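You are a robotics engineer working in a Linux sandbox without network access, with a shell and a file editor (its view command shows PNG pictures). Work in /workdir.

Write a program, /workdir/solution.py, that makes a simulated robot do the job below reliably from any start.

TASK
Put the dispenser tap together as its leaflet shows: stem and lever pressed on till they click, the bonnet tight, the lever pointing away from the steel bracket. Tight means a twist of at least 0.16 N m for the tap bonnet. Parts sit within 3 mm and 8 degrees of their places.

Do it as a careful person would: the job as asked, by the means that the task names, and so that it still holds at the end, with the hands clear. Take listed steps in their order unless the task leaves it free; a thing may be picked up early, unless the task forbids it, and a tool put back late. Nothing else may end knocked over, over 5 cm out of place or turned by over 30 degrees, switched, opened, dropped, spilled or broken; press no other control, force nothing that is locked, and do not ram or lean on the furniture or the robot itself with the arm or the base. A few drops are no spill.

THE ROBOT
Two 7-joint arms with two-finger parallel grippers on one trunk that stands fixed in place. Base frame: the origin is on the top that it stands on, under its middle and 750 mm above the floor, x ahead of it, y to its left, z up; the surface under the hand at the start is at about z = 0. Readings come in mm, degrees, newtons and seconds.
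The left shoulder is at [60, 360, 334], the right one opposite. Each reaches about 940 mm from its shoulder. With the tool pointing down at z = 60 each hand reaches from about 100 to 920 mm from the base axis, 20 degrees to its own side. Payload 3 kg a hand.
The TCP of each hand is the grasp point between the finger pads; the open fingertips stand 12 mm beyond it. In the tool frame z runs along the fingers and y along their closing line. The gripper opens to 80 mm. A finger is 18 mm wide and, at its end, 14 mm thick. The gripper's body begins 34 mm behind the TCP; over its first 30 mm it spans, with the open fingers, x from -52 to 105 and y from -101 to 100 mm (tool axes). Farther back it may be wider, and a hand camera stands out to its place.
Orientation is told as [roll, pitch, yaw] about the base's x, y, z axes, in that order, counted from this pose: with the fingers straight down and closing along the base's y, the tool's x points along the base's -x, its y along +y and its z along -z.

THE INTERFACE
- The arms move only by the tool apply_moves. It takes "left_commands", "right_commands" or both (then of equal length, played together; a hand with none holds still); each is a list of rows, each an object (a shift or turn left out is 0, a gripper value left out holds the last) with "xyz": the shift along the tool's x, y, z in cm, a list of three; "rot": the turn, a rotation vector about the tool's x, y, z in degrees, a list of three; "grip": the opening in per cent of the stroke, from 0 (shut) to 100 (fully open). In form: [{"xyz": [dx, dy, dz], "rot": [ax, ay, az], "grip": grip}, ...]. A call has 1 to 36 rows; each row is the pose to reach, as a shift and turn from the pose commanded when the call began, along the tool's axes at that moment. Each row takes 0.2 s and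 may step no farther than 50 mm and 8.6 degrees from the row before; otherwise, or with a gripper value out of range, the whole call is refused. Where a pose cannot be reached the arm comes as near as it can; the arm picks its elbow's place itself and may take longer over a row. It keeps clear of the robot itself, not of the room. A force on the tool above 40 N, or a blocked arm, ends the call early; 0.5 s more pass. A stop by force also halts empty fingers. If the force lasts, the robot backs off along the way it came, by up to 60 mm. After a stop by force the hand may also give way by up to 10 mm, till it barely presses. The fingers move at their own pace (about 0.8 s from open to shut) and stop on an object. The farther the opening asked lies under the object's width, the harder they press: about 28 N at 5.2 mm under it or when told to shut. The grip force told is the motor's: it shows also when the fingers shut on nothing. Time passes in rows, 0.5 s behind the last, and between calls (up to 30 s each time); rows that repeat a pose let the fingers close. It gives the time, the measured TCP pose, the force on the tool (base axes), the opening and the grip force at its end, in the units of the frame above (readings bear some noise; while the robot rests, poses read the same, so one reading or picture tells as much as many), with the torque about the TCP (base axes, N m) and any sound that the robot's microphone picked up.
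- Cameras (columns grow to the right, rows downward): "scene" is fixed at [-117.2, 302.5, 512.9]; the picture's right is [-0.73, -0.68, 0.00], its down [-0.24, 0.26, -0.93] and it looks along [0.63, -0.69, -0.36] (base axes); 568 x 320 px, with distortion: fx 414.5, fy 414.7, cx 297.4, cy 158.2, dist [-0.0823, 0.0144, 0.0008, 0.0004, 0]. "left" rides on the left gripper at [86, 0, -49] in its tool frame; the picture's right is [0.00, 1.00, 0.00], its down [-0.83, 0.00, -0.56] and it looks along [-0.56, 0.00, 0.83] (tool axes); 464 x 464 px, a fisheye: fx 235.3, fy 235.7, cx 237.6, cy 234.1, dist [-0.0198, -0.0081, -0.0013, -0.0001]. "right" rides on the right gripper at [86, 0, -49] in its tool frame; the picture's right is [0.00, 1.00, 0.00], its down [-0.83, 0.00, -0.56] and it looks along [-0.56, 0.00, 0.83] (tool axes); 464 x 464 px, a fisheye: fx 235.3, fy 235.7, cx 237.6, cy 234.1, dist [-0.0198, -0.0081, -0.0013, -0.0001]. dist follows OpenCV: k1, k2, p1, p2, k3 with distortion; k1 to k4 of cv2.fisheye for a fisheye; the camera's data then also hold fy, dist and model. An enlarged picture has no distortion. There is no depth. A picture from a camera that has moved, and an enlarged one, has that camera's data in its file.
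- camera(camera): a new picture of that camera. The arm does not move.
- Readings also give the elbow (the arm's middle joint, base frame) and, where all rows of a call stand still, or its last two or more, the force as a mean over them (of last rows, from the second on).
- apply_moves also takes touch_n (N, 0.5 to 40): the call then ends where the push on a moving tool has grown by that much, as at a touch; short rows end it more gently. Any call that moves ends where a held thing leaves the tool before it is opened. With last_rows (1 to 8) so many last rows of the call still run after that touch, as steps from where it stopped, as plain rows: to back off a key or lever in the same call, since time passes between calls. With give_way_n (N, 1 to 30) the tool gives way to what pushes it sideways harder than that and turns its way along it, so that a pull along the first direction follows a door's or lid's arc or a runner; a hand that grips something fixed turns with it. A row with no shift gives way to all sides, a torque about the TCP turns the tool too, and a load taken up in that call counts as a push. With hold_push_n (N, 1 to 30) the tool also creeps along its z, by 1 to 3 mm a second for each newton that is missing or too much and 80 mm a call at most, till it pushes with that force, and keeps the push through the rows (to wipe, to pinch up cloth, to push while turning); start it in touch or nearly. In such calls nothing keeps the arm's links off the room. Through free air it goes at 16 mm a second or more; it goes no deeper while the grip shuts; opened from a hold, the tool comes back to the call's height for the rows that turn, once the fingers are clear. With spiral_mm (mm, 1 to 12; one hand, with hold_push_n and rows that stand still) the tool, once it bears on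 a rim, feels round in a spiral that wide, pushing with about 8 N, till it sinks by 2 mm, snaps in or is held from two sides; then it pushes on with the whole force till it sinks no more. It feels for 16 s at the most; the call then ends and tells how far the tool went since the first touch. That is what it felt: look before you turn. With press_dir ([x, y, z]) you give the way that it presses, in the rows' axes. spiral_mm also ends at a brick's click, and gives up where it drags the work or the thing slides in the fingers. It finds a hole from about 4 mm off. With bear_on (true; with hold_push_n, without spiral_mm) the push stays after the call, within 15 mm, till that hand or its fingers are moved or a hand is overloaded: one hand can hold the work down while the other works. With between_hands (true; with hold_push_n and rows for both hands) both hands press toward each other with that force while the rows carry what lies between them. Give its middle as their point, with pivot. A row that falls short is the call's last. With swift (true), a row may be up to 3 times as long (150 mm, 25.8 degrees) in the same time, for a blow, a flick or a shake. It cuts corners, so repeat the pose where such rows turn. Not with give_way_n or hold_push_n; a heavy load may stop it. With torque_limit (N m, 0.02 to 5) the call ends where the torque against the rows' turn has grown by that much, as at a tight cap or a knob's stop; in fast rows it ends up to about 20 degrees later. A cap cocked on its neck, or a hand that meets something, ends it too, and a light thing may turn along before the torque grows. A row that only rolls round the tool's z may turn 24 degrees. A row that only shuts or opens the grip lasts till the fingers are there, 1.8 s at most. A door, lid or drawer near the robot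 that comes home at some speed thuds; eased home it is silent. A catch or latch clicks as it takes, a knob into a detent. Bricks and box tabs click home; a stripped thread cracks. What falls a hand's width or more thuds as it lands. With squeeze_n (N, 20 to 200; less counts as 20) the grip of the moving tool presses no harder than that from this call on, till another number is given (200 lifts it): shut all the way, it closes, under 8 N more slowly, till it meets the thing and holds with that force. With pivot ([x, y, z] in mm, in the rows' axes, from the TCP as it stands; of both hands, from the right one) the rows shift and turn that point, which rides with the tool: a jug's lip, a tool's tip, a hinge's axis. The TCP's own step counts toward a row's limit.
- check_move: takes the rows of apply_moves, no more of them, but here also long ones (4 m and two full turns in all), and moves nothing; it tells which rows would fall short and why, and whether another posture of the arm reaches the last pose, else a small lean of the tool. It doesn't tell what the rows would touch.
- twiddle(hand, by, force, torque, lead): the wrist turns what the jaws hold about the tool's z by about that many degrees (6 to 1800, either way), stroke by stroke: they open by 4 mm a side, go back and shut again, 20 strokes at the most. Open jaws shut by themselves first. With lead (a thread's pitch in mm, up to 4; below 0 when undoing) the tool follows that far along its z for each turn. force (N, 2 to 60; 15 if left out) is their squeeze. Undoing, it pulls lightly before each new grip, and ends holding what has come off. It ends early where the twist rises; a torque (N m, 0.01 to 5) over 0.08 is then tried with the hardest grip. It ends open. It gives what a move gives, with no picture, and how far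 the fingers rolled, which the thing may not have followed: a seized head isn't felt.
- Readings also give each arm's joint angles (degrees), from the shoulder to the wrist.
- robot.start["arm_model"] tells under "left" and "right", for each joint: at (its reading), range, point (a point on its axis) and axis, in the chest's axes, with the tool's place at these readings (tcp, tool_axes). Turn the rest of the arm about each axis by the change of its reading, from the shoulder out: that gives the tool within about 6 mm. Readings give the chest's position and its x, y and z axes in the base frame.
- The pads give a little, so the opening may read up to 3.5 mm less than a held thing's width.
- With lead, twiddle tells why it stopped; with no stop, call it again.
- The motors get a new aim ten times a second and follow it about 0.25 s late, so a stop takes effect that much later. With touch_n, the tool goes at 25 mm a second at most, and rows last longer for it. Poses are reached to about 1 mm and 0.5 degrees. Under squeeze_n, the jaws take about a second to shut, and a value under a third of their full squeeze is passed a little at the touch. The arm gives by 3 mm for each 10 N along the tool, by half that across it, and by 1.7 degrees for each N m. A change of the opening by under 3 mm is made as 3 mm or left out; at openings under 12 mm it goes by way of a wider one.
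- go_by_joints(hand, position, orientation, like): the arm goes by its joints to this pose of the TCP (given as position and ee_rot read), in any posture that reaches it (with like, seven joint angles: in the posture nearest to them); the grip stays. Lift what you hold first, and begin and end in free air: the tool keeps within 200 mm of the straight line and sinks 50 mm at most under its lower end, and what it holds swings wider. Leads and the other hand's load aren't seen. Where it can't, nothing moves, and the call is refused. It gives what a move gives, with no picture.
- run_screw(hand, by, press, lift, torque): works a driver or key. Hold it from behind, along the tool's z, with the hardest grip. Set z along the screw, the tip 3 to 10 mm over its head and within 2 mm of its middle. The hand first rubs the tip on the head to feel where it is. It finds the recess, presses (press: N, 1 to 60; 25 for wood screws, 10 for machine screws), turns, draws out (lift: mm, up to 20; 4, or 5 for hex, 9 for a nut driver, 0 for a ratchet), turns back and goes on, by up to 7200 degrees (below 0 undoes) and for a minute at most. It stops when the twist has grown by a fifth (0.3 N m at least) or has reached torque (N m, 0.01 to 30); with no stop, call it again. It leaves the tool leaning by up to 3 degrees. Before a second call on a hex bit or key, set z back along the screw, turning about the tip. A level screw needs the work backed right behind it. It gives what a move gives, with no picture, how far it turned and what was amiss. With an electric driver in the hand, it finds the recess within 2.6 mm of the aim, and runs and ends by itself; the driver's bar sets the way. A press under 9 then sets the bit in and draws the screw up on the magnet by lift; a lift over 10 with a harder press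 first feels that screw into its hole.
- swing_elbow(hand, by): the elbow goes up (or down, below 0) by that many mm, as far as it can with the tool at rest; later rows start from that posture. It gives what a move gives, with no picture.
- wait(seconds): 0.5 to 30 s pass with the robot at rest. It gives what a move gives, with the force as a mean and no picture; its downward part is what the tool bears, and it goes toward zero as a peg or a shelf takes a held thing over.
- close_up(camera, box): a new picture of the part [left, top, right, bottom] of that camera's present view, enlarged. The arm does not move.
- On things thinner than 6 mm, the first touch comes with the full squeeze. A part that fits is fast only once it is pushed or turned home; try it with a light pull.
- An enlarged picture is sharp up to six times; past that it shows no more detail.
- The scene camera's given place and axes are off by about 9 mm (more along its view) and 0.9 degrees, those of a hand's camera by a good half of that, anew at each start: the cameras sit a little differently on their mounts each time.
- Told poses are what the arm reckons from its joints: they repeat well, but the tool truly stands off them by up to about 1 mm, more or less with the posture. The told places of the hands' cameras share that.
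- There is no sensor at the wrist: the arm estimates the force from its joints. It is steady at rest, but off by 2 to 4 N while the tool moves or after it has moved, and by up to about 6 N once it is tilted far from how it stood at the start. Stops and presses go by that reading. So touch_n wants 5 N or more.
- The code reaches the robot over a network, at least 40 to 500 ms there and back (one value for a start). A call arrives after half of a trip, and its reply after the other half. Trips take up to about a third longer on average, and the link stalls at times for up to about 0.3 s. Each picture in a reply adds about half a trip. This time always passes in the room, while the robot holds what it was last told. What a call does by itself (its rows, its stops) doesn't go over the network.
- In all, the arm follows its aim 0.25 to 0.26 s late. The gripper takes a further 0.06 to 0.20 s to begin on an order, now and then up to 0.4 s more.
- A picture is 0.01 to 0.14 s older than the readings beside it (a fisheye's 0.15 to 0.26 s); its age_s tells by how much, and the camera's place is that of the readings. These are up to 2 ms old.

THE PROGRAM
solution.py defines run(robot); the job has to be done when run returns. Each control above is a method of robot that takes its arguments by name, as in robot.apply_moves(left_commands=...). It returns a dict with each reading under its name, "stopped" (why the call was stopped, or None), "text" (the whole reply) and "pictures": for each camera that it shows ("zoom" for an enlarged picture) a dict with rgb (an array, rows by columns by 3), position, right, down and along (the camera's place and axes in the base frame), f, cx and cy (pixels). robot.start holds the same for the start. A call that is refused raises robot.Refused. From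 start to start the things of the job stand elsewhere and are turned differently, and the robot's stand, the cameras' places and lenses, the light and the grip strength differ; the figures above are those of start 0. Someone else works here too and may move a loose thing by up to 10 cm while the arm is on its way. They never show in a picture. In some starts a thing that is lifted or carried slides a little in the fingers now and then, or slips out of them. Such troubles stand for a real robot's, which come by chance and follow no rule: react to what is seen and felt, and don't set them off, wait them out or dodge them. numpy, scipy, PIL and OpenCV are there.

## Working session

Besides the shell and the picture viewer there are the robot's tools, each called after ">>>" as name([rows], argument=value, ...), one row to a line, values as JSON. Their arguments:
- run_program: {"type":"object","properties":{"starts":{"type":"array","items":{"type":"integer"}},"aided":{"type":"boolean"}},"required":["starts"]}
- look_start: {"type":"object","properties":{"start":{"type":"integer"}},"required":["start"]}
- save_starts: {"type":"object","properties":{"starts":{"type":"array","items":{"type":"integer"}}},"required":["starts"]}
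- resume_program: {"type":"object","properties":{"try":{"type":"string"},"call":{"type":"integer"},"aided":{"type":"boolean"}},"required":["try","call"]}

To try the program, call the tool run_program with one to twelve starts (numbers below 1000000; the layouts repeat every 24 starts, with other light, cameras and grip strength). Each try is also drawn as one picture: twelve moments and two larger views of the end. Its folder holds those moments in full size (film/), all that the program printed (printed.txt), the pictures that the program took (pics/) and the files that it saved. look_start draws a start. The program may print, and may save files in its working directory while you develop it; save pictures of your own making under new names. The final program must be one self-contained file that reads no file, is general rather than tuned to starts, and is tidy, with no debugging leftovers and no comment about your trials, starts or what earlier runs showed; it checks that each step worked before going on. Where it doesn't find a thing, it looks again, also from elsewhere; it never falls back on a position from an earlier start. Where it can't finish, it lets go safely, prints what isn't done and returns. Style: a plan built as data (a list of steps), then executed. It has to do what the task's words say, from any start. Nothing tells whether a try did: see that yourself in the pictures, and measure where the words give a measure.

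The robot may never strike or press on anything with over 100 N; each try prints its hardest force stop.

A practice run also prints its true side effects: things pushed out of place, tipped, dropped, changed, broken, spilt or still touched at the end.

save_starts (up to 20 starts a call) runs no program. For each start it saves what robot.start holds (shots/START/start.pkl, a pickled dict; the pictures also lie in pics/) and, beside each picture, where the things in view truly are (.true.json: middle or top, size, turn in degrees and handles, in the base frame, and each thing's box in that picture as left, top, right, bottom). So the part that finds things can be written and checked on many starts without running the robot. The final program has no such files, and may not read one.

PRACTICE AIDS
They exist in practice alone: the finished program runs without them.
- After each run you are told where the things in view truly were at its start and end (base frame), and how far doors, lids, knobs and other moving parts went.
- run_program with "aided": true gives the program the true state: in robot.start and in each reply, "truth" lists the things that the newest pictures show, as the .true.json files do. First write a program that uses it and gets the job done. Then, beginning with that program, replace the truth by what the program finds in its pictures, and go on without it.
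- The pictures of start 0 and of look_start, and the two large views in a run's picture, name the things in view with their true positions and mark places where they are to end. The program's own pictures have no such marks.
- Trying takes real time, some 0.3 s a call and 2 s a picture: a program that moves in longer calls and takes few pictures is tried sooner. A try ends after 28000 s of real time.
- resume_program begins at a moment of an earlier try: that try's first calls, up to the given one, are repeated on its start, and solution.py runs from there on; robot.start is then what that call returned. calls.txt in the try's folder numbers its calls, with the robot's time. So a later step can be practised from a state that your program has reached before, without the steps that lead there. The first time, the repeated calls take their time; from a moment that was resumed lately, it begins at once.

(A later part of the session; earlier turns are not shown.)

```bash
cd /workdir; cat dev.py lib0.py geo.py tab.py mont.py; python3 tab.py
```

```text
import sys,glob,pickle,json
for _f in sorted(glob.glob('/workdir/src/[a-z]_*.py')): exec(compile(open(_f).read(),_f,'exec'))
from PIL import Image
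from geo import sheet, truth
np.set_printoptions(suppress=True,linewidth=170,precision=2)
def camT(p): return pose(p['position'],Rotation.from_matrix(np.stack([p['right'],p['down'],p['along']],1)).as_matrix())
def draw(view,edges,frame,col=(0,255,0),im=None,s=1):
    if im is None:
        im=view.rgb.astype(np.float32); im=(255*np.clip(im/np.percentile(im,99.5),0,1)**0.7).astype(np.uint8)
        im=cv2.resize(im,None,fx=s,fy=s,interpolation=cv2.INTER_CUBIC)
    P=edges(view,frame)[0]
    for u in view.project(carry(frame,P)):
        u=(u+0.5)*s-0.5
        cv2.circle(im,(int(round(u[0]*16)),int(round(u[1]*16))),10,col,-1,cv2.LINE_AA,4)
    return im
NOM=pose([86,0,-49],Rotation.from_matrix([[0,-0.82645,-0.563],[1,0,0],[0,-0.563,0.82645]]).as_matrix())
def loadrun(r):
    o=pickle.load(open(r+'/out.pkl','rb')); x=np.load(r+'/calib.npy')
    dl=np.mean([p['position']-p['tcp'][0]-p['tcp'][1]@[86,0,-49] for p in o],0)
    V={}
    for p in o:
        v=View(p,shifted(camT(p),-dl)@pose(x[3:6],turn(x[:3]))); v.pic=p
        V[p['tag']+('F' if 'model' in p else '')]=v
    return V
import numpy as np, cv2, pickle, time
from scipy.spatial.transform import Rotation as Rot
from PIL import Image
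R0=np.diag([-1.,1,-1])
def rpy2R(r): return Rot.from_euler('xyz',r,degrees=True).as_matrix()@R0
def R2rpy(R): return Rot.from_matrix(R@R0).as_euler('xyz',degrees=True)
class Arm:
    def __init__(s,robot,hand):
        s.r=robot; s.h=hand; s.last=robot.start; s.p,s.R=s.meas()
    def meas(s):
        return np.array(s.last[s.h+'_position'],float), rpy2R(s.last[s.h+'_ee_rot'])
    def go(s,p,R=None,grip=None,step=40,astep=8,hold=0,**kw):
        p=np.array(p,float); R=s.R if R is None else R
        d=p-s.p; rv=Rot.from_matrix(s.R.T@R).as_rotvec(degrees=True)
        n=max(1,int(np.ceil(max(np.linalg.norm(d)/step,np.linalg.norm(rv)/astep))))
        if n+hold>36:
            s.go(s.p+d/2,s.R@Rot.from_rotvec(rv/2,degrees=True).as_matrix(),grip,step,astep,**kw)
            return s.go(p,R,grip,step,astep,hold,**kw)
        rows=[]
        for i in range(1,n+1+hold):
            f=min(1,i/n)
            row={'xyz':(s.R.T@d*f/10).tolist(),'rot':(rv*f).tolist()}
            if grip is not None: row['grip']=grip
            rows.append(row)
        s.last=s.r.apply_moves(**{s.h+'_commands':rows},**kw)
        if s.last['stopped']:
            print('STOP',s.last['stopped']); s.p,s.R=s.meas()
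        else: s.p,s.R=p,R
        return s.last
def save(name,pic):
    Image.fromarray(pic['rgb']).save(name+'.png')
    pickle.dump(pic,open(name+'.pkl','wb'))
def ray_px(pic,P):
    d=np.array(P,float)-pic['position']
    v=np.array([d@pic['right'],d@pic['down'],d@pic['along']])
    if pic.get('model')=='fisheye':
        r=np.hypot(v[0],v[1]); th=np.arctan2(r,v[2]); k=pic['dist']
        td=th*(1+k[0]*th**2+k[1]*th**4+k[2]*th**6+k[3]*th**8)
        return np.array([pic['cx']+pic['f']*td*v[0]/max(r,1e-9),pic['cy']+pic['fy']*td*v[1]/max(r,1e-9)])
    return np.array([pic['cx']+pic['f']*v[0]/v[2],pic['cy']+pic['f']*v[1]/v[2]])
def zoom(robot,hand,pic,P,half):
    u=np.clip(ray_px(pic,P),half+1,463-half)
    return robot.close_up(camera=hand,box=[int(u[0]-half),int(u[1]-half),int(u[0]+half),int(u[1]+half)])
CAM_P=np.array([86.,0,-49]); CAM_R=np.array([[0,1,0],[-0.828,0,-0.5607],[-0.5607,0,0.828]]).T
def lookat(C,T,up):
    a=np.array(T,float)-C; a/=np.linalg.norm(a)
    dn=-np.array(up,float); dn-=a*(dn@a); dn/=np.linalg.norm(dn)
    Rc=np.stack([np.cross(dn,a),dn,a],1)
    R=Rot.from_matrix(Rc@CAM_R.T).as_matrix()
    return np.array(C,float)-R@CAM_P,R
def joints(a,p,R,like=None):
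    kw={} if like is None else dict(like=list(map(float,like)))
    a.last=a.r.go_by_joints(hand=a.h,position=list(map(float,p)),orientation=R2rpy(R).tolist(),**kw)
    a.p,a.R=a.meas()
    return a.last
def st(a):
    l=a.last; h=a.h
    return f"t={l['clock']} p={l[h+'_position']} r={l[h+'_ee_rot']} q={l[h+'_joint angles']} el={l[h+'_elbow']} F={l[h+'_wrist_force']} op={l[h+'_opening']} stop={l['stopped']}"
import numpy as np, cv2, pickle, json
from PIL import Image
def project(pic,P):
    d=np.asarray(P,float)-pic['position']
    x,y,z=d@pic['right'],d@pic['down'],d@pic['along']
    if pic.get('model')=='fisheye':
        r=np.hypot(x,y)+1e-9; th=np.arctan2(r,z); k=pic['dist']
        td=th*(1+k[0]*th**2+k[1]*th**4+k[2]*th**6+k[3]*th**8)
        return np.stack([pic['cx']+pic['f']*td*x/r,pic['cy']+pic['fy']*td*y/r],-1)
    return np.stack([pic['cx']+pic['f']*x/z,pic['cy']+pic['f']*y/z],-1)
def topview(pic,x0=100,x1=700,y0=-850,y1=-50,z=0,s=1.0):
    X,Y=np.meshgrid(np.arange(x1,x0,-s),np.arange(y1,y0,-s),indexing='ij')
    uv=project(pic,np.stack([X,Y,np.full_like(X,z)],-1)).astype(np.float32)
    return cv2.remap(pic['rgb'],uv[...,0],uv[...,1],cv2.INTER_CUBIC)
def truth(i):
    T={}
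    for c in ['scene','left','right']:
        for t in json.load(open(f'shots/{i}/pics/000_{c}.true.json'))['things']: T[t['name']]=t
    return T
def sheet(ims,out,cols,scale=1,gain=True,labels=None):
    t=[]
    for k,im in enumerate(ims):
        im=im.astype(np.float32)
        if gain: im=255*(np.clip(im/np.percentile(im,99.5),0,1))**0.7
        im=cv2.resize(im.astype(np.uint8),None,fx=scale,fy=scale,interpolation=cv2.INTER_CUBIC if scale>1 else cv2.INTER_AREA)
        if labels: cv2.putText(im,str(labels[k]),(3,12),0,0.45,(255,255,0))
        t.append(im)
    H=max(i.shape[0] for i in t);W=max(i.shape[1] for i in t)
    m=np.zeros((H*((len(t)+cols-1)//cols),W*cols,3),np.uint8)
    for k,im in enumerate(t): m[k//cols*H:k//cols*H+im.shape[0],k%cols*W:k%cols*W+im.shape[1]]=im
    Image.fromarray(m).save(out)
import json,pickle
names=['seal cup','valve stem','tap spring','tap bonnet','blue tap lever','tap parts board']
allnames=set()
for n in names:
  print(n)
  for i in range(24):
    T={}
    for c in ['scene','left','right']:
        for t in json.load(open(f'shots/{i}/pics/000_{c}.true.json'))['things']:
            T[t['name']]=t; allnames.add(t['name'])
    t=T.get(n)
    print('  ',i, t and {k:v for k,v in t.items() if k not in('name','box','size')})
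print(allnames)
for i in range(24):
    d=pickle.load(open(f'shots/{i}/start.pkl','rb'))
    print(i,d['left_position'],d['right_position'],d['right_ee_rot'],d['right_joint angles'],d['chest position'], d['pictures']['right']['f'],d['pictures']['right']['cx'],d['pictures']['right']['cy'])
import sys
from PIL import Image, ImageDraw
def mont(files,out,cols=3,scale=1,rot=0,label=True):
    ims=[Image.open(f).convert('RGB') for f in files]
    if rot: ims=[i.rotate(rot) for i in ims]
    W=max(i.size[0] for i in ims);H=max(i.size[1] for i in ims)
    W=int(W*scale);H=int(H*scale)
    rows=(len(ims)+cols-1)//cols
    m=Image.new('RGB',(W*cols,H*rows))
    for k,im in enumerate(ims):
        im=im.resize((int(im.size[0]*scale),int(im.size[1]*scale)),Image.LANCZOS)
        if label: ImageDraw.Draw(im).text((3,3),'/'.join(files[k].split('/')[-3:]).replace('runs/',''),fill=(255,255,0))
        m.paste(im,((k%cols)*W,(k//cols)*H))
    m.save(out)
if __name__=='__main__':
    a=sys.argv[1:]
    mont(a[4:],a[0],int(a[1]),float(a[2]),int(a[3]))
seal cup
   0 {'centre': [284.0, -540.0, 10.0], 'yaw': 161.0, 'tilt': 0, 'foot_top_z': [0.0, 20.0]}
   1 {'centre': [273.0, -275.0, 10.0], 'yaw': 19.0, 'tilt': 0, 'foot_top_z': [0.0, 20.0]}
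   2 {'centre': [403.0, -654.0, 10.0], 'yaw': 50.0, 'tilt': 0, 'foot_top_z': [0.0, 20.0]}
   3 {'centre': [236.0, -573.0, 10.0], 'yaw': 128.0, 'tilt': 0, 'foot_top_z': [0.0, 20.0]}
   4 {'centre': [462.0, -384.0, 10.0], 'yaw': 177.0, 'tilt': 0, 'foot_top_z': [0.0, 20.0]}
   5 {'centre': [221.0, -234.0, 10.0], 'yaw': 31.0, 'tilt': 0, 'foot_top_z': [0.0, 20.0]}
   6 {'centre': [428.0, -368.0, 10.0], 'yaw': -47.0, 'tilt': 0, 'foot_top_z': [0.0, 20.0]}
   7 {'centre': [420.0, -335.0, 10.0], 'yaw': 109.0, 'tilt': 0, 'foot_top_z': [0.0, 20.0]}
   8 {'centre': [218.0, -575.0, 10.0], 'yaw': -53.0, 'tilt': 0, 'foot_top_z': [0.0, 20.0]}
   9 {'centre': [447.0, -576.0, 10.0], 'yaw': -83.0, 'tilt': 0, 'foot_top_z': [0.0, 20.0]}
   10 {'centre': [298.0, -503.0, 10.0], 'yaw': 128.0, 'tilt': 0, 'foot_top_z': [0.0, 20.0]}
   11 {'centre': [241.0, -334.0, 10.0], 'yaw': -15.0, 'tilt': 0, 'foot_top_z': [0.0, 20.0]}
   12 {'centre': [405.0, -179.0, 10.0], 'yaw': -180.0, 'tilt': 0, 'foot_top_z': [0.0, 20.0]}
   13 {'centre': [236.0, -264.0, 10.0], 'yaw': -133.0, 'tilt': 0, 'foot_top_z': [0.0, 20.0]}
   14 {'centre': [372.0, -508.0, 10.0], 'yaw': -160.0, 'tilt': 0, 'foot_top_z': [0.0, 20.0]}
   15 {'centre': [417.0, -382.0, 10.0], 'yaw': 98.0, 'tilt': 0, 'foot_top_z': [0.0, 20.0]}
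   16 {'centre': [279.0, -174.0, 10.0], 'yaw': 60.0, 'tilt': 0, 'foot_top_z': [0.0, 20.0]}
   17 {'centre': [376.0, -460.0, 10.0], 'yaw': 117.0, 'tilt': 0, 'foot_top_z': [0.0, 20.0]}
   18 {'centre': [416.0, -250.0, 10.0], 'yaw': 121.0, 'tilt': 0, 'foot_top_z': [0.0, 20.0]}
   19 {'centre': [223.0, -265.0, 10.0], 'yaw': 140.0, 'tilt': 0, 'foot_top_z': [0.0, 20.0]}
   20 {'centre': [437.0, -226.0, 10.0], 'yaw': 168.0, 'tilt': 0, 'foot_top_z': [0.0, 20.0]}
   21 {'centre': [198.0, -214.0, 10.0], 'yaw': -80.0, 'tilt': 0, 'foot_top_z': [0.0, 20.0]}
   22 {'centre': [425.0, -309.0, 10.0], 'yaw': 1.0, 'tilt': 0, 'foot_top_z': [0.0, 20.0]}
   23 {'centre': [401.0, -511.0, 10.0], 'yaw': -46.0, 'tilt': 0, 'foot_top_z': [0.0, 20.0]}
valve stem
   0 {'centre': [385.0, -584.0, 6.0], 'yaw': -176.0, 'tilt': 98, 'foot_top_z': [-5.0, 18.0]}
   1 {'centre': [441.0, -287.0, 6.0], 'yaw': 8.0, 'tilt': 98, 'foot_top_z': [-5.0, 18.0]}
   2 {'centre': [417.0, -605.0, 6.0], 'yaw': -13.0, 'tilt': 98, 'foot_top_z': [-5.0, 18.0]}
   3 {'centre': [269.0, -313.0, 6.0], 'yaw': -10.0, 'tilt': 98, 'foot_top_z': [-5.0, 18.0]}
   4 {'centre': [441.0, -309.0, 6.0], 'yaw': 139.0, 'tilt': 98, 'foot_top_z': [-5.0, 18.0]}
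   5 {'centre': [460.0, -273.0, 6.0], 'yaw': -112.0, 'tilt': 98, 'foot_top_z': [-5.0, 18.0]}
   6 {'centre': [206.0, -550.0, 6.0], 'yaw': -94.0, 'tilt': 98, 'foot_top_z': [-5.0, 18.0]}
   7 {'centre': [337.0, -489.0, 6.0], 'yaw': 18.0, 'tilt': 98, 'foot_top_z': [-5.0, 17.0]}
   8 {'centre': [435.0, -292.0, 6.0], 'yaw': 148.0, 'tilt': 98, 'foot_top_z': [-5.0, 18.0]}
   9 {'centre': [458.0, -460.0, 6.0], 'yaw': 1.0, 'tilt': 98, 'foot_top_z': [-5.0, 18.0]}
   10 {'centre': [157.0, -232.0, 6.0], 'yaw': 133.0, 'tilt': 98, 'foot_top_z': [-5.0, 18.0]}
   11 {'centre': [462.0, -468.0, 6.0], 'yaw': -64.0, 'tilt': 98, 'foot_top_z': [-5.0, 18.0]}
   12 {'centre': [490.0, -363.0, 6.0], 'yaw': -100.0, 'tilt': 98, 'foot_top_z': [-5.0, 18.0]}
   13 {'centre': [412.0, -242.0, 6.0], 'yaw': 175.0, 'tilt': 98, 'foot_top_z': [-5.0, 18.0]}
   14 {'centre': [252.0, -431.0, 6.0], 'yaw': -59.0, 'tilt': 98, 'foot_top_z': [-5.0, 18.0]}
   15 {'centre': [448.0, -270.0, 6.0], 'yaw': -126.0, 'tilt': 98, 'foot_top_z': [-5.0, 18.0]}
   16 {'centre': [401.0, -292.0, 6.0], 'yaw': -19.0, 'tilt': 98, 'foot_top_z': [-5.0, 18.0]}
   17 {'centre': [341.0, -501.0, 6.0], 'yaw': 27.0, 'tilt': 98, 'foot_top_z': [-5.0, 18.0]}
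   18 {'centre': [502.0, -493.0, 6.0], 'yaw': -42.0, 'tilt': 98, 'foot_top_z': [-5.0, 18.0]}
   19 {'centre': [217.0, -522.0, 6.0], 'yaw': -17.0, 'tilt': 98, 'foot_top_z': [-5.0, 18.0]}
   20 {'centre': [430.0, -485.0, 6.0], 'yaw': -165.0, 'tilt': 98, 'foot_top_z': [-5.0, 18.0]}
   21 {'centre': [450.0, -426.0, 6.0], 'yaw': 15.0, 'tilt': 98, 'foot_top_z': [-5.0, 18.0]}
   22 {'centre': [437.0, -502.0, 6.0], 'yaw': -36.0, 'tilt': 98, 'foot_top_z': [-5.0, 18.0]}
   23 {'centre': [241.0, -302.0, 6.0], 'yaw': -57.0, 'tilt': 98, 'foot_top_z': [-5.0, 18.0]}
tap spring
   0 {'centre': [496.0, -467.0, 6.0], 'yaw': 37.0, 'tilt': 0, 'foot_top_z': [0.0, 12.0]}
   1 {'centre': [411.0, -393.0, 6.0], 'yaw': 44.0, 'tilt': 0, 'foot_top_z': [0.0, 12.0]}
   2 {'centre': [277.0, -517.0, 20.0], 'yaw': -104.0, 'tilt': 0, 'foot_top_z': [14.0, 26.0]}
   3 {'centre': [455.0, -338.0, 6.0], 'yaw': 5.0, 'tilt': 0, 'foot_top_z': [0.0, 12.0]}
   4 {'centre': [324.0, -397.0, 20.0], 'yaw': -131.0, 'tilt': 0, 'foot_top_z': [14.0, 26.0]}
   5 {'centre': [404.0, -395.0, 20.0], 'yaw': -43.0, 'tilt': 0, 'foot_top_z': [14.0, 26.0]}
   6 {'centre': [308.0, -507.0, 6.0], 'yaw': -3.0, 'tilt': 0, 'foot_top_z': [0.0, 12.0]}
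   7 {'centre': [440.0, -431.0, 6.0], 'yaw': -51.0, 'tilt': 0, 'foot_top_z': [0.0, 12.0]}
   8 {'centre': [513.0, -416.0, 6.0], 'yaw': 151.0, 'tilt': 0, 'foot_top_z': [0.0, 12.0]}
   9 {'centre': [268.0, -531.0, 20.0], 'yaw': -52.0, 'tilt': 0, 'foot_top_z': [14.0, 26.0]}
   10 {'centre': [318.0, -339.0, 20.0], 'yaw': -43.0, 'tilt': 0, 'foot_top_z': [14.0, 26.0]}
   11 {'centre': [223.0, -575.0, 20.0], 'yaw': -99.0, 'tilt': 0, 'foot_top_z': [14.0, 26.0]}
   12 {'centre': [231.0, -212.0, 6.0], 'yaw': 132.0, 'tilt': 0, 'foot_top_z': [0.0, 12.0]}
   13 {'centre': [300.0, -515.0, 6.0], 'yaw': -139.0, 'tilt': 0, 'foot_top_z': [0.0, 12.0]}
   14 {'centre': [263.0, -251.0, 6.0], 'yaw': 86.0, 'tilt': 0, 'foot_top_z': [0.0, 12.0]}
   15 {'centre': [452.0, -232.0, 6.0], 'yaw': 79.0, 'tilt': 0, 'foot_top_z': [0.0, 12.0]}
   16 {'centre': [449.0, -449.0, 6.0], 'yaw': 170.0, 'tilt': 0, 'foot_top_z': [0.0, 12.0]}
   17 {'centre': [477.0, -285.0, 6.0], 'yaw': 28.0, 'tilt': 0, 'foot_top_z': [0.0, 12.0]}
   18 {'centre': [452.0, -306.0, 6.0], 'yaw': 17.0, 'tilt': 0, 'foot_top_z': [0.0, 12.0]}
   19 {'centre': [361.0, -506.0, 20.0], 'yaw': -78.0, 'tilt': 0, 'foot_top_z': [14.0, 26.0]}
   20 {'centre': [416.0, -273.0, 6.0], 'yaw': 120.0, 'tilt': 0, 'foot_top_z': [0.0, 12.0]}
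   21 {'centre': [447.0, -208.0, 6.0], 'yaw': -158.0, 'tilt': 0, 'foot_top_z': [0.0, 12.0]}
   22 {'centre': [420.0, -616.0, 6.0], 'yaw': 156.0, 'tilt': 0, 'foot_top_z': [0.0, 12.0]}
   23 {'centre': [402.0, -360.0, 20.0], 'yaw': -157.0, 'tilt': 0, 'foot_top_z': [14.0, 26.0]}
tap bonnet
   0 {'centre': [453.0, -408.0, 10.0], 'yaw': -152.0, 'tilt': 0, 'foot_top_z': [0.0, 21.0]}
   1 {'centre': [435.0, -510.0, 10.0], 'yaw': -155.0, 'tilt': 0, 'foot_top_z': [0.0, 21.0]}
   2 {'centre': [201.0, -624.0, 10.0], 'yaw': 72.0, 'tilt': 0, 'foot_top_z': [0.0, 21.0]}
   3 {'centre': [454.0, -540.0, 10.0], 'yaw': 10.0, 'tilt': 0, 'foot_top_z': [0.0, 21.0]}
   4 {'centre': [246.0, -476.0, 10.0], 'yaw': -46.0, 'tilt': 0, 'foot_top_z': [0.0, 21.0]}
   5 {'centre': [336.0, -285.0, 10.0], 'yaw': 108.0, 'tilt': 0, 'foot_top_z': [0.0, 21.0]}
   6 {'centre': [261.0, -473.0, 10.0], 'yaw': -82.0, 'tilt': 0, 'foot_top_z': [0.0, 21.0]}
   7 {'centre': [414.0, -283.0, 10.0], 'yaw': 1.0, 'tilt': 0, 'foot_top_z': [0.0, 21.0]}
   8 {'centre': [294.0, -358.0, 10.0], 'yaw': 75.0, 'tilt': 0, 'foot_top_z': [0.0, 21.0]}
   9 {'centre': [178.0, -600.0, 10.0], 'yaw': 75.0, 'tilt': 0, 'foot_top_z': [0.0, 21.0]}
   10 {'centre': [235.0, -441.0, 10.0], 'yaw': 28.0, 'tilt': 0, 'foot_top_z': [0.0, 21.0]}
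   11 {'centre': [338.0, -361.0, 12.0], 'yaw': 70.0, 'tilt': 6, 'foot_top_z': [-1.0, 25.0]}
   12 {'centre': [402.0, -428.0, 19.0], 'yaw': 159.0, 'tilt': 34, 'foot_top_z': [-3.0, 40.0]}
   13 {'centre': [439.0, -496.0, 10.0], 'yaw': -41.0, 'tilt': 0, 'foot_top_z': [0.0, 21.0]}
   14 {'centre': [242.0, -340.0, 10.0], 'yaw': 165.0, 'tilt': 0, 'foot_top_z': [0.0, 21.0]}
   15 {'centre': [389.0, -504.0, 10.0], 'yaw': 6.0, 'tilt': 0, 'foot_top_z': [0.0, 21.0]}
   16 {'centre': [209.0, -291.0, 24.0], 'yaw': -17.0, 'tilt': 0, 'foot_top_z': [14.0, 35.0]}
   17 {'centre': [339.0, -337.0, 10.0], 'yaw': -163.0, 'tilt': 0, 'foot_top_z': [0.0, 21.0]}
   18 {'centre': [455.0, -356.0, 10.0], 'yaw': 55.0, 'tilt': 0, 'foot_top_z': [0.0, 21.0]}
   19 {'centre': [420.0, -424.0, 10.0], 'yaw': -34.0, 'tilt': 0, 'foot_top_z': [0.0, 21.0]}
   20 {'centre': [245.0, -405.0, 10.0], 'yaw': 95.0, 'tilt': 0, 'foot_top_z': [0.0, 21.0]}
   21 {'centre': [368.0, -336.0, 24.0], 'yaw': -136.0, 'tilt': 0, 'foot_top_z': [14.0, 35.0]}
   22 {'centre': [270.0, -608.0, 10.0], 'yaw': -149.0, 'tilt': 0, 'foot_top_z': [0.0, 21.0]}
   23 {'centre': [258.0, -466.0, 10.0], 'yaw': 4.0, 'tilt': 0, 'foot_top_z': [0.0, 21.0]}
blue tap lever
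   0 {'centre': [255.0, -455.0, 20.0], 'yaw': 144.0, 'tilt': 22, 'foot_top_z': [2.0, 37.0]}
   1 {'centre': [353.0, -490.0, 19.0], 'yaw': 147.0, 'tilt': 31, 'foot_top_z': [-2.0, 41.0]}
   2 {'centre': [377.0, -427.0, 6.0], 'yaw': 136.0, 'tilt': 22, 'foot_top_z': [-12.0, 23.0]}
   3 {'centre': [337.0, -576.0, 11.0], 'yaw': -151.0, 'tilt': 4, 'foot_top_z': [0.0, 22.0]}
   4 {'centre': [349.0, -279.0, 6.0], 'yaw': 85.0, 'tilt': 22, 'foot_top_z': [-12.0, 23.0]}
   5 {'centre': [253.0, -473.0, 6.0], 'yaw': 115.0, 'tilt': 22, 'foot_top_z': [-12.0, 23.0]}
   6 {'centre': [364.0, -639.0, 20.0], 'yaw': -66.0, 'tilt': 22, 'foot_top_z': [2.0, 37.0]}
   7 {'centre': [245.0, -448.0, 6.0], 'yaw': -140.0, 'tilt': 22, 'foot_top_z': [-12.0, 23.0]}
   8 {'centre': [374.0, -502.0, 20.0], 'yaw': 19.0, 'tilt': 22, 'foot_top_z': [2.0, 37.0]}
   9 {'centre': [321.0, -579.0, 16.0], 'yaw': 80.0, 'tilt': 46, 'foot_top_z': [-10.0, 41.0]}
   10 {'centre': [420.0, -439.0, 6.0], 'yaw': 169.0, 'tilt': 22, 'foot_top_z': [-12.0, 23.0]}
   11 {'centre': [455.0, -524.0, 6.0], 'yaw': 66.0, 'tilt': 22, 'foot_top_z': [-12.0, 23.0]}
   12 {'centre': [262.0, -459.0, 10.0], 'yaw': 97.0, 'tilt': 3, 'foot_top_z': [0.0, 20.0]}
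   13 {'centre': [258.0, -411.0, 6.0], 'yaw': -116.0, 'tilt': 22, 'foot_top_z': [-12.0, 23.0]}
   14 {'centre': [448.0, -470.0, 6.0], 'yaw': 165.0, 'tilt': 22, 'foot_top_z': [-12.0, 23.0]}
   15 {'centre': [228.0, -359.0, 20.0], 'yaw': 47.0, 'tilt': 22, 'foot_top_z': [2.0, 37.0]}
   16 {'centre': [442.0, -391.0, 6.0], 'yaw': -46.0, 'tilt': 22, 'foot_top_z': [-12.0, 23.0]}
   17 {'centre': [293.0, -436.0, 10.0], 'yaw': 169.0, 'tilt': 3, 'foot_top_z': [0.0, 20.0]}
   18 {'centre': [394.0, -483.0, 10.0], 'yaw': -169.0, 'tilt': 3, 'foot_top_z': [0.0, 21.0]}
   19 {'centre': [256.0, -604.0, 6.0], 'yaw': 140.0, 'tilt': 22, 'foot_top_z': [-12.0, 23.0]}
   20 {'centre': [343.0, -507.0, 6.0], 'yaw': -135.0, 'tilt': 22, 'foot_top_z': [-12.0, 23.0]}
   21 {'centre': [308.0, -268.0, 6.0], 'yaw': 54.0, 'tilt': 22, 'foot_top_z': [-12.0, 23.0]}
   22 {'centre': [327.0, -357.0, 7.0], 'yaw': 154.0, 'tilt': 17, 'foot_top_z': [-9.0, 22.0]}
   23 {'centre': [239.0, -414.0, 6.0], 'yaw': -96.0, 'tilt': 22, 'foot_top_z': [-12.0, 23.0]}
tap parts board
   0 {'centre': [256.0, -394.0, 13.0], 'yaw': -69.0, 'tilt': 0, 'foot_top_z': [0.0, 26.0]}
   1 {'centre': [322.0, -522.0, 13.0], 'yaw': -102.0, 'tilt': 0, 'foot_top_z': [0.0, 26.0]}
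   2 {'centre': [298.0, -545.0, 13.0], 'yaw': -90.0, 'tilt': 0, 'foot_top_z': [0.0, 26.0]}
   3 {'centre': [348.0, -495.0, 13.0], 'yaw': -90.0, 'tilt': 0, 'foot_top_z': [0.0, 26.0]}
   4 {'centre': [348.0, -395.0, 13.0], 'yaw': -90.0, 'tilt': 0, 'foot_top_z': [0.0, 26.0]}
   5 {'centre': [348.0, -395.0, 13.0], 'yaw': -90.0, 'tilt': 0, 'foot_top_z': [0.0, 26.0]}
   6 None
   7 {'centre': [348.0, -395.0, 13.0], 'yaw': -90.0, 'tilt': 0, 'foot_top_z': [0.0, 26.0]}
   8 {'centre': [348.0, -495.0, 13.0], 'yaw': -90.0, 'tilt': 0, 'foot_top_z': [0.0, 26.0]}
   9 {'centre': [256.0, -581.0, 13.0], 'yaw': -73.0, 'tilt': 0, 'foot_top_z': [0.0, 26.0]}
   10 {'centre': [357.0, -377.0, 13.0], 'yaw': -99.0, 'tilt': 0, 'foot_top_z': [0.0, 26.0]}
   11 None
   12 {'centre': [331.0, -433.0, 13.0], 'yaw': -89.0, 'tilt': 0, 'foot_top_z': [0.0, 26.0]}
   13 {'centre': [348.0, -395.0, 13.0], 'yaw': -90.0, 'tilt': 0, 'foot_top_z': [0.0, 26.0]}
   14 {'centre': [371.0, -384.0, 13.0], 'yaw': -84.0, 'tilt': 0, 'foot_top_z': [0.0, 26.0]}
   15 {'centre': [254.0, -369.0, 13.0], 'yaw': -115.0, 'tilt': 0, 'foot_top_z': [0.0, 26.0]}
   16 {'centre': [254.0, -356.0, 13.0], 'yaw': -82.0, 'tilt': 0, 'foot_top_z': [0.0, 26.0]}
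   17 {'centre': [253.0, -354.0, 13.0], 'yaw': -61.0, 'tilt': 0, 'foot_top_z': [0.0, 26.0]}
   18 {'centre': [348.0, -395.0, 13.0], 'yaw': -90.0, 'tilt': 0, 'foot_top_z': [0.0, 26.0]}
   19 {'centre': [309.0, -490.0, 13.0], 'yaw': -88.0, 'tilt': 0, 'foot_top_z': [0.0, 26.0]}
   20 {'centre': [348.0, -395.0, 13.0], 'yaw': -90.0, 'tilt': 0, 'foot_top_z': [0.0, 26.0]}
   21 {'centre': [352.0, -394.0, 13.0], 'yaw': -89.0, 'tilt': 0, 'foot_top_z': [0.0, 26.0]}
   22 {'centre': [348.0, -495.0, 13.0], 'yaw': -90.0, 'tilt': 0, 'foot_top_z': [0.0, 26.0]}
   23 {'centre': [348.0, -395.0, 13.0], 'yaw': -90.0, 'tilt': 0, 'foot_top_z': [0.0, 26.0]}
{'tap spring', 'spring collar', 'crank knob', 'blue tap lever', 'cone burr', 'thumb nut', 'mill parts board', 'hand mill leaflet', 'valve stem', 'mill spindle', 'dispenser tap leaflet', 'tap parts board', 'grind ring', 'seal cup', 'tap bonnet', 'mill spring', 'domed nut'}
0 [555.5, -69.0, 294.9] [330.6, -496.8, 289.6] [0.0, -0.1, 0.1] [0.6, -48.3, -27.6, 163.1, -22.7, 63.5, -8.1] [0.1, -0.1, 334.0] 235.3 237.6 234.1
1 [546.4, -23.9, 329.9] [363.1, -500.0, 354.9] [0.1, -0.1, 0.0] [-23.6, -40.3, -1.2, 152.2, -0.7, 68.1, -24.1] [-0.0, -0.1, 334.0] 235.3 237.6 234.1
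2 [601.3, -66.0, 334.2] [379.8, -452.9, 278.3] [0.0, 0.0, 0.0] [-19.9, -35.6, 3.8, 160.7, 2.7, 54.9, -18.4] [-0.1, 0.0, 333.9] 235.3 237.6 234.1
3 [516.8, -1.9, 304.4] [356.2, -502.8, 363.3] [0.0, 0.0, 0.0] [-24.5, -41.6, -1.1, 151.8, -0.8, 69.8, -25.1] [-0.1, -0.0, 334.0] 235.3 237.6 234.1
4 [551.4, -97.2, 307.1] [263.6, -407.0, 376.0] [-0.1, 0.1, 0.1] [3.8, -71.0, -11.4, 162.3, -10.8, 88.3, 0.3] [0.1, 0.2, 333.9] 235.3 237.6 234.1
5 [485.0, -10.9, 308.1] [333.8, -438.8, 376.4] [0.0, 0.0, 0.1] [-14.6, -51.5, -1.2, 155.4, -1.0, 76.1, -15.2] [0.0, 0.1, 334.0] 235.3 237.6 234.1
6 [537.4, -74.7, 335.6] [448.9, -473.2, 376.0] [0.0, 0.0, 0.1] [-15.2, -26.9, -0.9, 139.3, -0.5, 67.6, -15.9] [0.1, 0.1, 334.1] 235.3 237.6 234.1
7 [612.6, -62.9, 313.1] [273.2, -401.0, 375.7] [0.0, 0.0, 0.0] [4.6, -68.7, -10.8, 161.8, -10.1, 86.7, 1.3] [-0.1, 0.1, 333.9] 235.3 237.6 234.1
8 [561.6, -110.4, 266.7] [381.8, -393.6, 355.4] [0.0, 0.0, 0.0] [-5.6, -42.5, -0.4, 153.4, -0.2, 69.0, -5.8] [0.1, 0.1, 334.0] 235.3 237.6 234.1
9 [571.3, -114.9, 305.3] [411.5, -554.7, 279.8] [0.0, 0.0, 0.0] [-30.8, -21.6, 1.7, 149.6, 0.8, 52.0, -29.7] [-0.2, 0.1, 334.2] 235.3 237.6 234.1
10 [542.6, -62.1, 361.6] [312.7, -413.4, 326.9] [0.0, 0.1, 0.1] [2.8, -58.4, -13.3, 164.9, -11.8, 73.3, -0.8] [-0.1, -0.1, 334.1] 235.3 237.6 234.1
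11 [613.8, -17.0, 269.0] [474.0, -513.7, 313.5] [0.0, 0.0, 0.1] [-20.7, -16.9, 0.3, 139.9, 0.1, 57.1, -20.5] [0.1, 0.0, 334.0] 235.3 237.6 234.1
12 [554.7, -74.7, 309.9] [379.7, -411.7, 310.3] [-0.1, -0.1, 0.2] [-11.9, -40.3, 2.6, 158.9, 1.8, 61.3, -11.0] [-0.0, -0.1, 334.0] 235.3 237.6 234.1
13 [553.0, -89.2, 280.3] [265.7, -406.9, 361.9] [0.0, -0.1, -0.1] [2.7, -71.0, -11.4, 164.5, -10.8, 86.1, -0.1] [0.0, -0.1, 334.1] 235.3 237.6 234.1
14 [548.6, -110.9, 297.5] [381.5, -409.3, 304.7] [0.0, -0.1, 0.1] [-13.1, -39.6, 4.2, 159.2, 3.1, 60.3, -11.4] [-0.1, -0.0, 334.1] 235.3 237.6 234.1
15 [565.0, -21.7, 365.7] [344.8, -441.2, 308.1] [-0.1, 0.0, 0.1] [3.7, -48.9, -19.0, 162.4, -15.7, 65.8, -2.5] [0.1, -0.1, 333.9] 235.3 237.6 234.1
16 [560.2, -49.6, 322.1] [343.6, -424.6, 362.0] [-0.1, 0.0, 0.1] [-9.9, -50.0, -2.5, 156.7, -2.1, 73.3, -10.9] [-0.2, -0.1, 333.9] 235.3 237.6 234.1
17 [509.4, -74.9, 332.3] [357.5, -431.0, 297.8] [-0.2, 0.0, 0.0] [5.8, -45.7, -19.0, 162.3, -15.4, 62.6, -0.5] [0.0, 0.1, 334.0] 235.3 237.6 234.1
18 [648.1, -3.1, 307.0] [381.1, -410.7, 333.1] [0.0, 0.0, 0.0] [-8.5, -41.3, -0.4, 156.0, -0.3, 65.3, -8.7] [-0.1, 0.0, 334.0] 235.3 237.6 234.1
19 [633.4, -16.6, 359.5] [323.3, -458.8, 293.6] [0.0, 0.0, 0.0] [4.2, -53.4, -24.7, 165.7, -21.5, 66.7, -2.3] [0.0, 0.0, 334.0] 235.3 237.6 234.1
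20 [481.8, -56.6, 370.5] [288.0, -390.3, 376.7] [-0.1, 0.0, 0.0] [4.8, -65.2, -9.0, 160.7, -8.2, 84.3, 1.9] [0.1, 0.0, 334.1] 235.3 237.6 234.1
21 [543.1, -19.2, 345.0] [384.5, -445.5, 328.2] [0.0, 0.0, 0.2] [-15.0, -38.7, 0.1, 155.1, 0.1, 63.6, -15.0] [0.0, 0.0, 334.0] 235.3 237.6 234.1
22 [582.2, -102.0, 332.3] [427.5, -449.8, 282.2] [0.0, 0.1, 0.0] [-15.4, -26.3, 1.6, 153.2, 0.9, 53.1, -14.5] [-0.1, 0.0, 334.2] 235.3 237.6 234.1
23 [483.0, -47.1, 367.6] [370.4, -417.1, 369.7] [0.1, 0.1, 0.1] [-8.2, -44.6, -1.9, 152.6, -1.3, 72.1, -9.2] [0.1, -0.1, 334.1] 235.3 237.6 234.1
```

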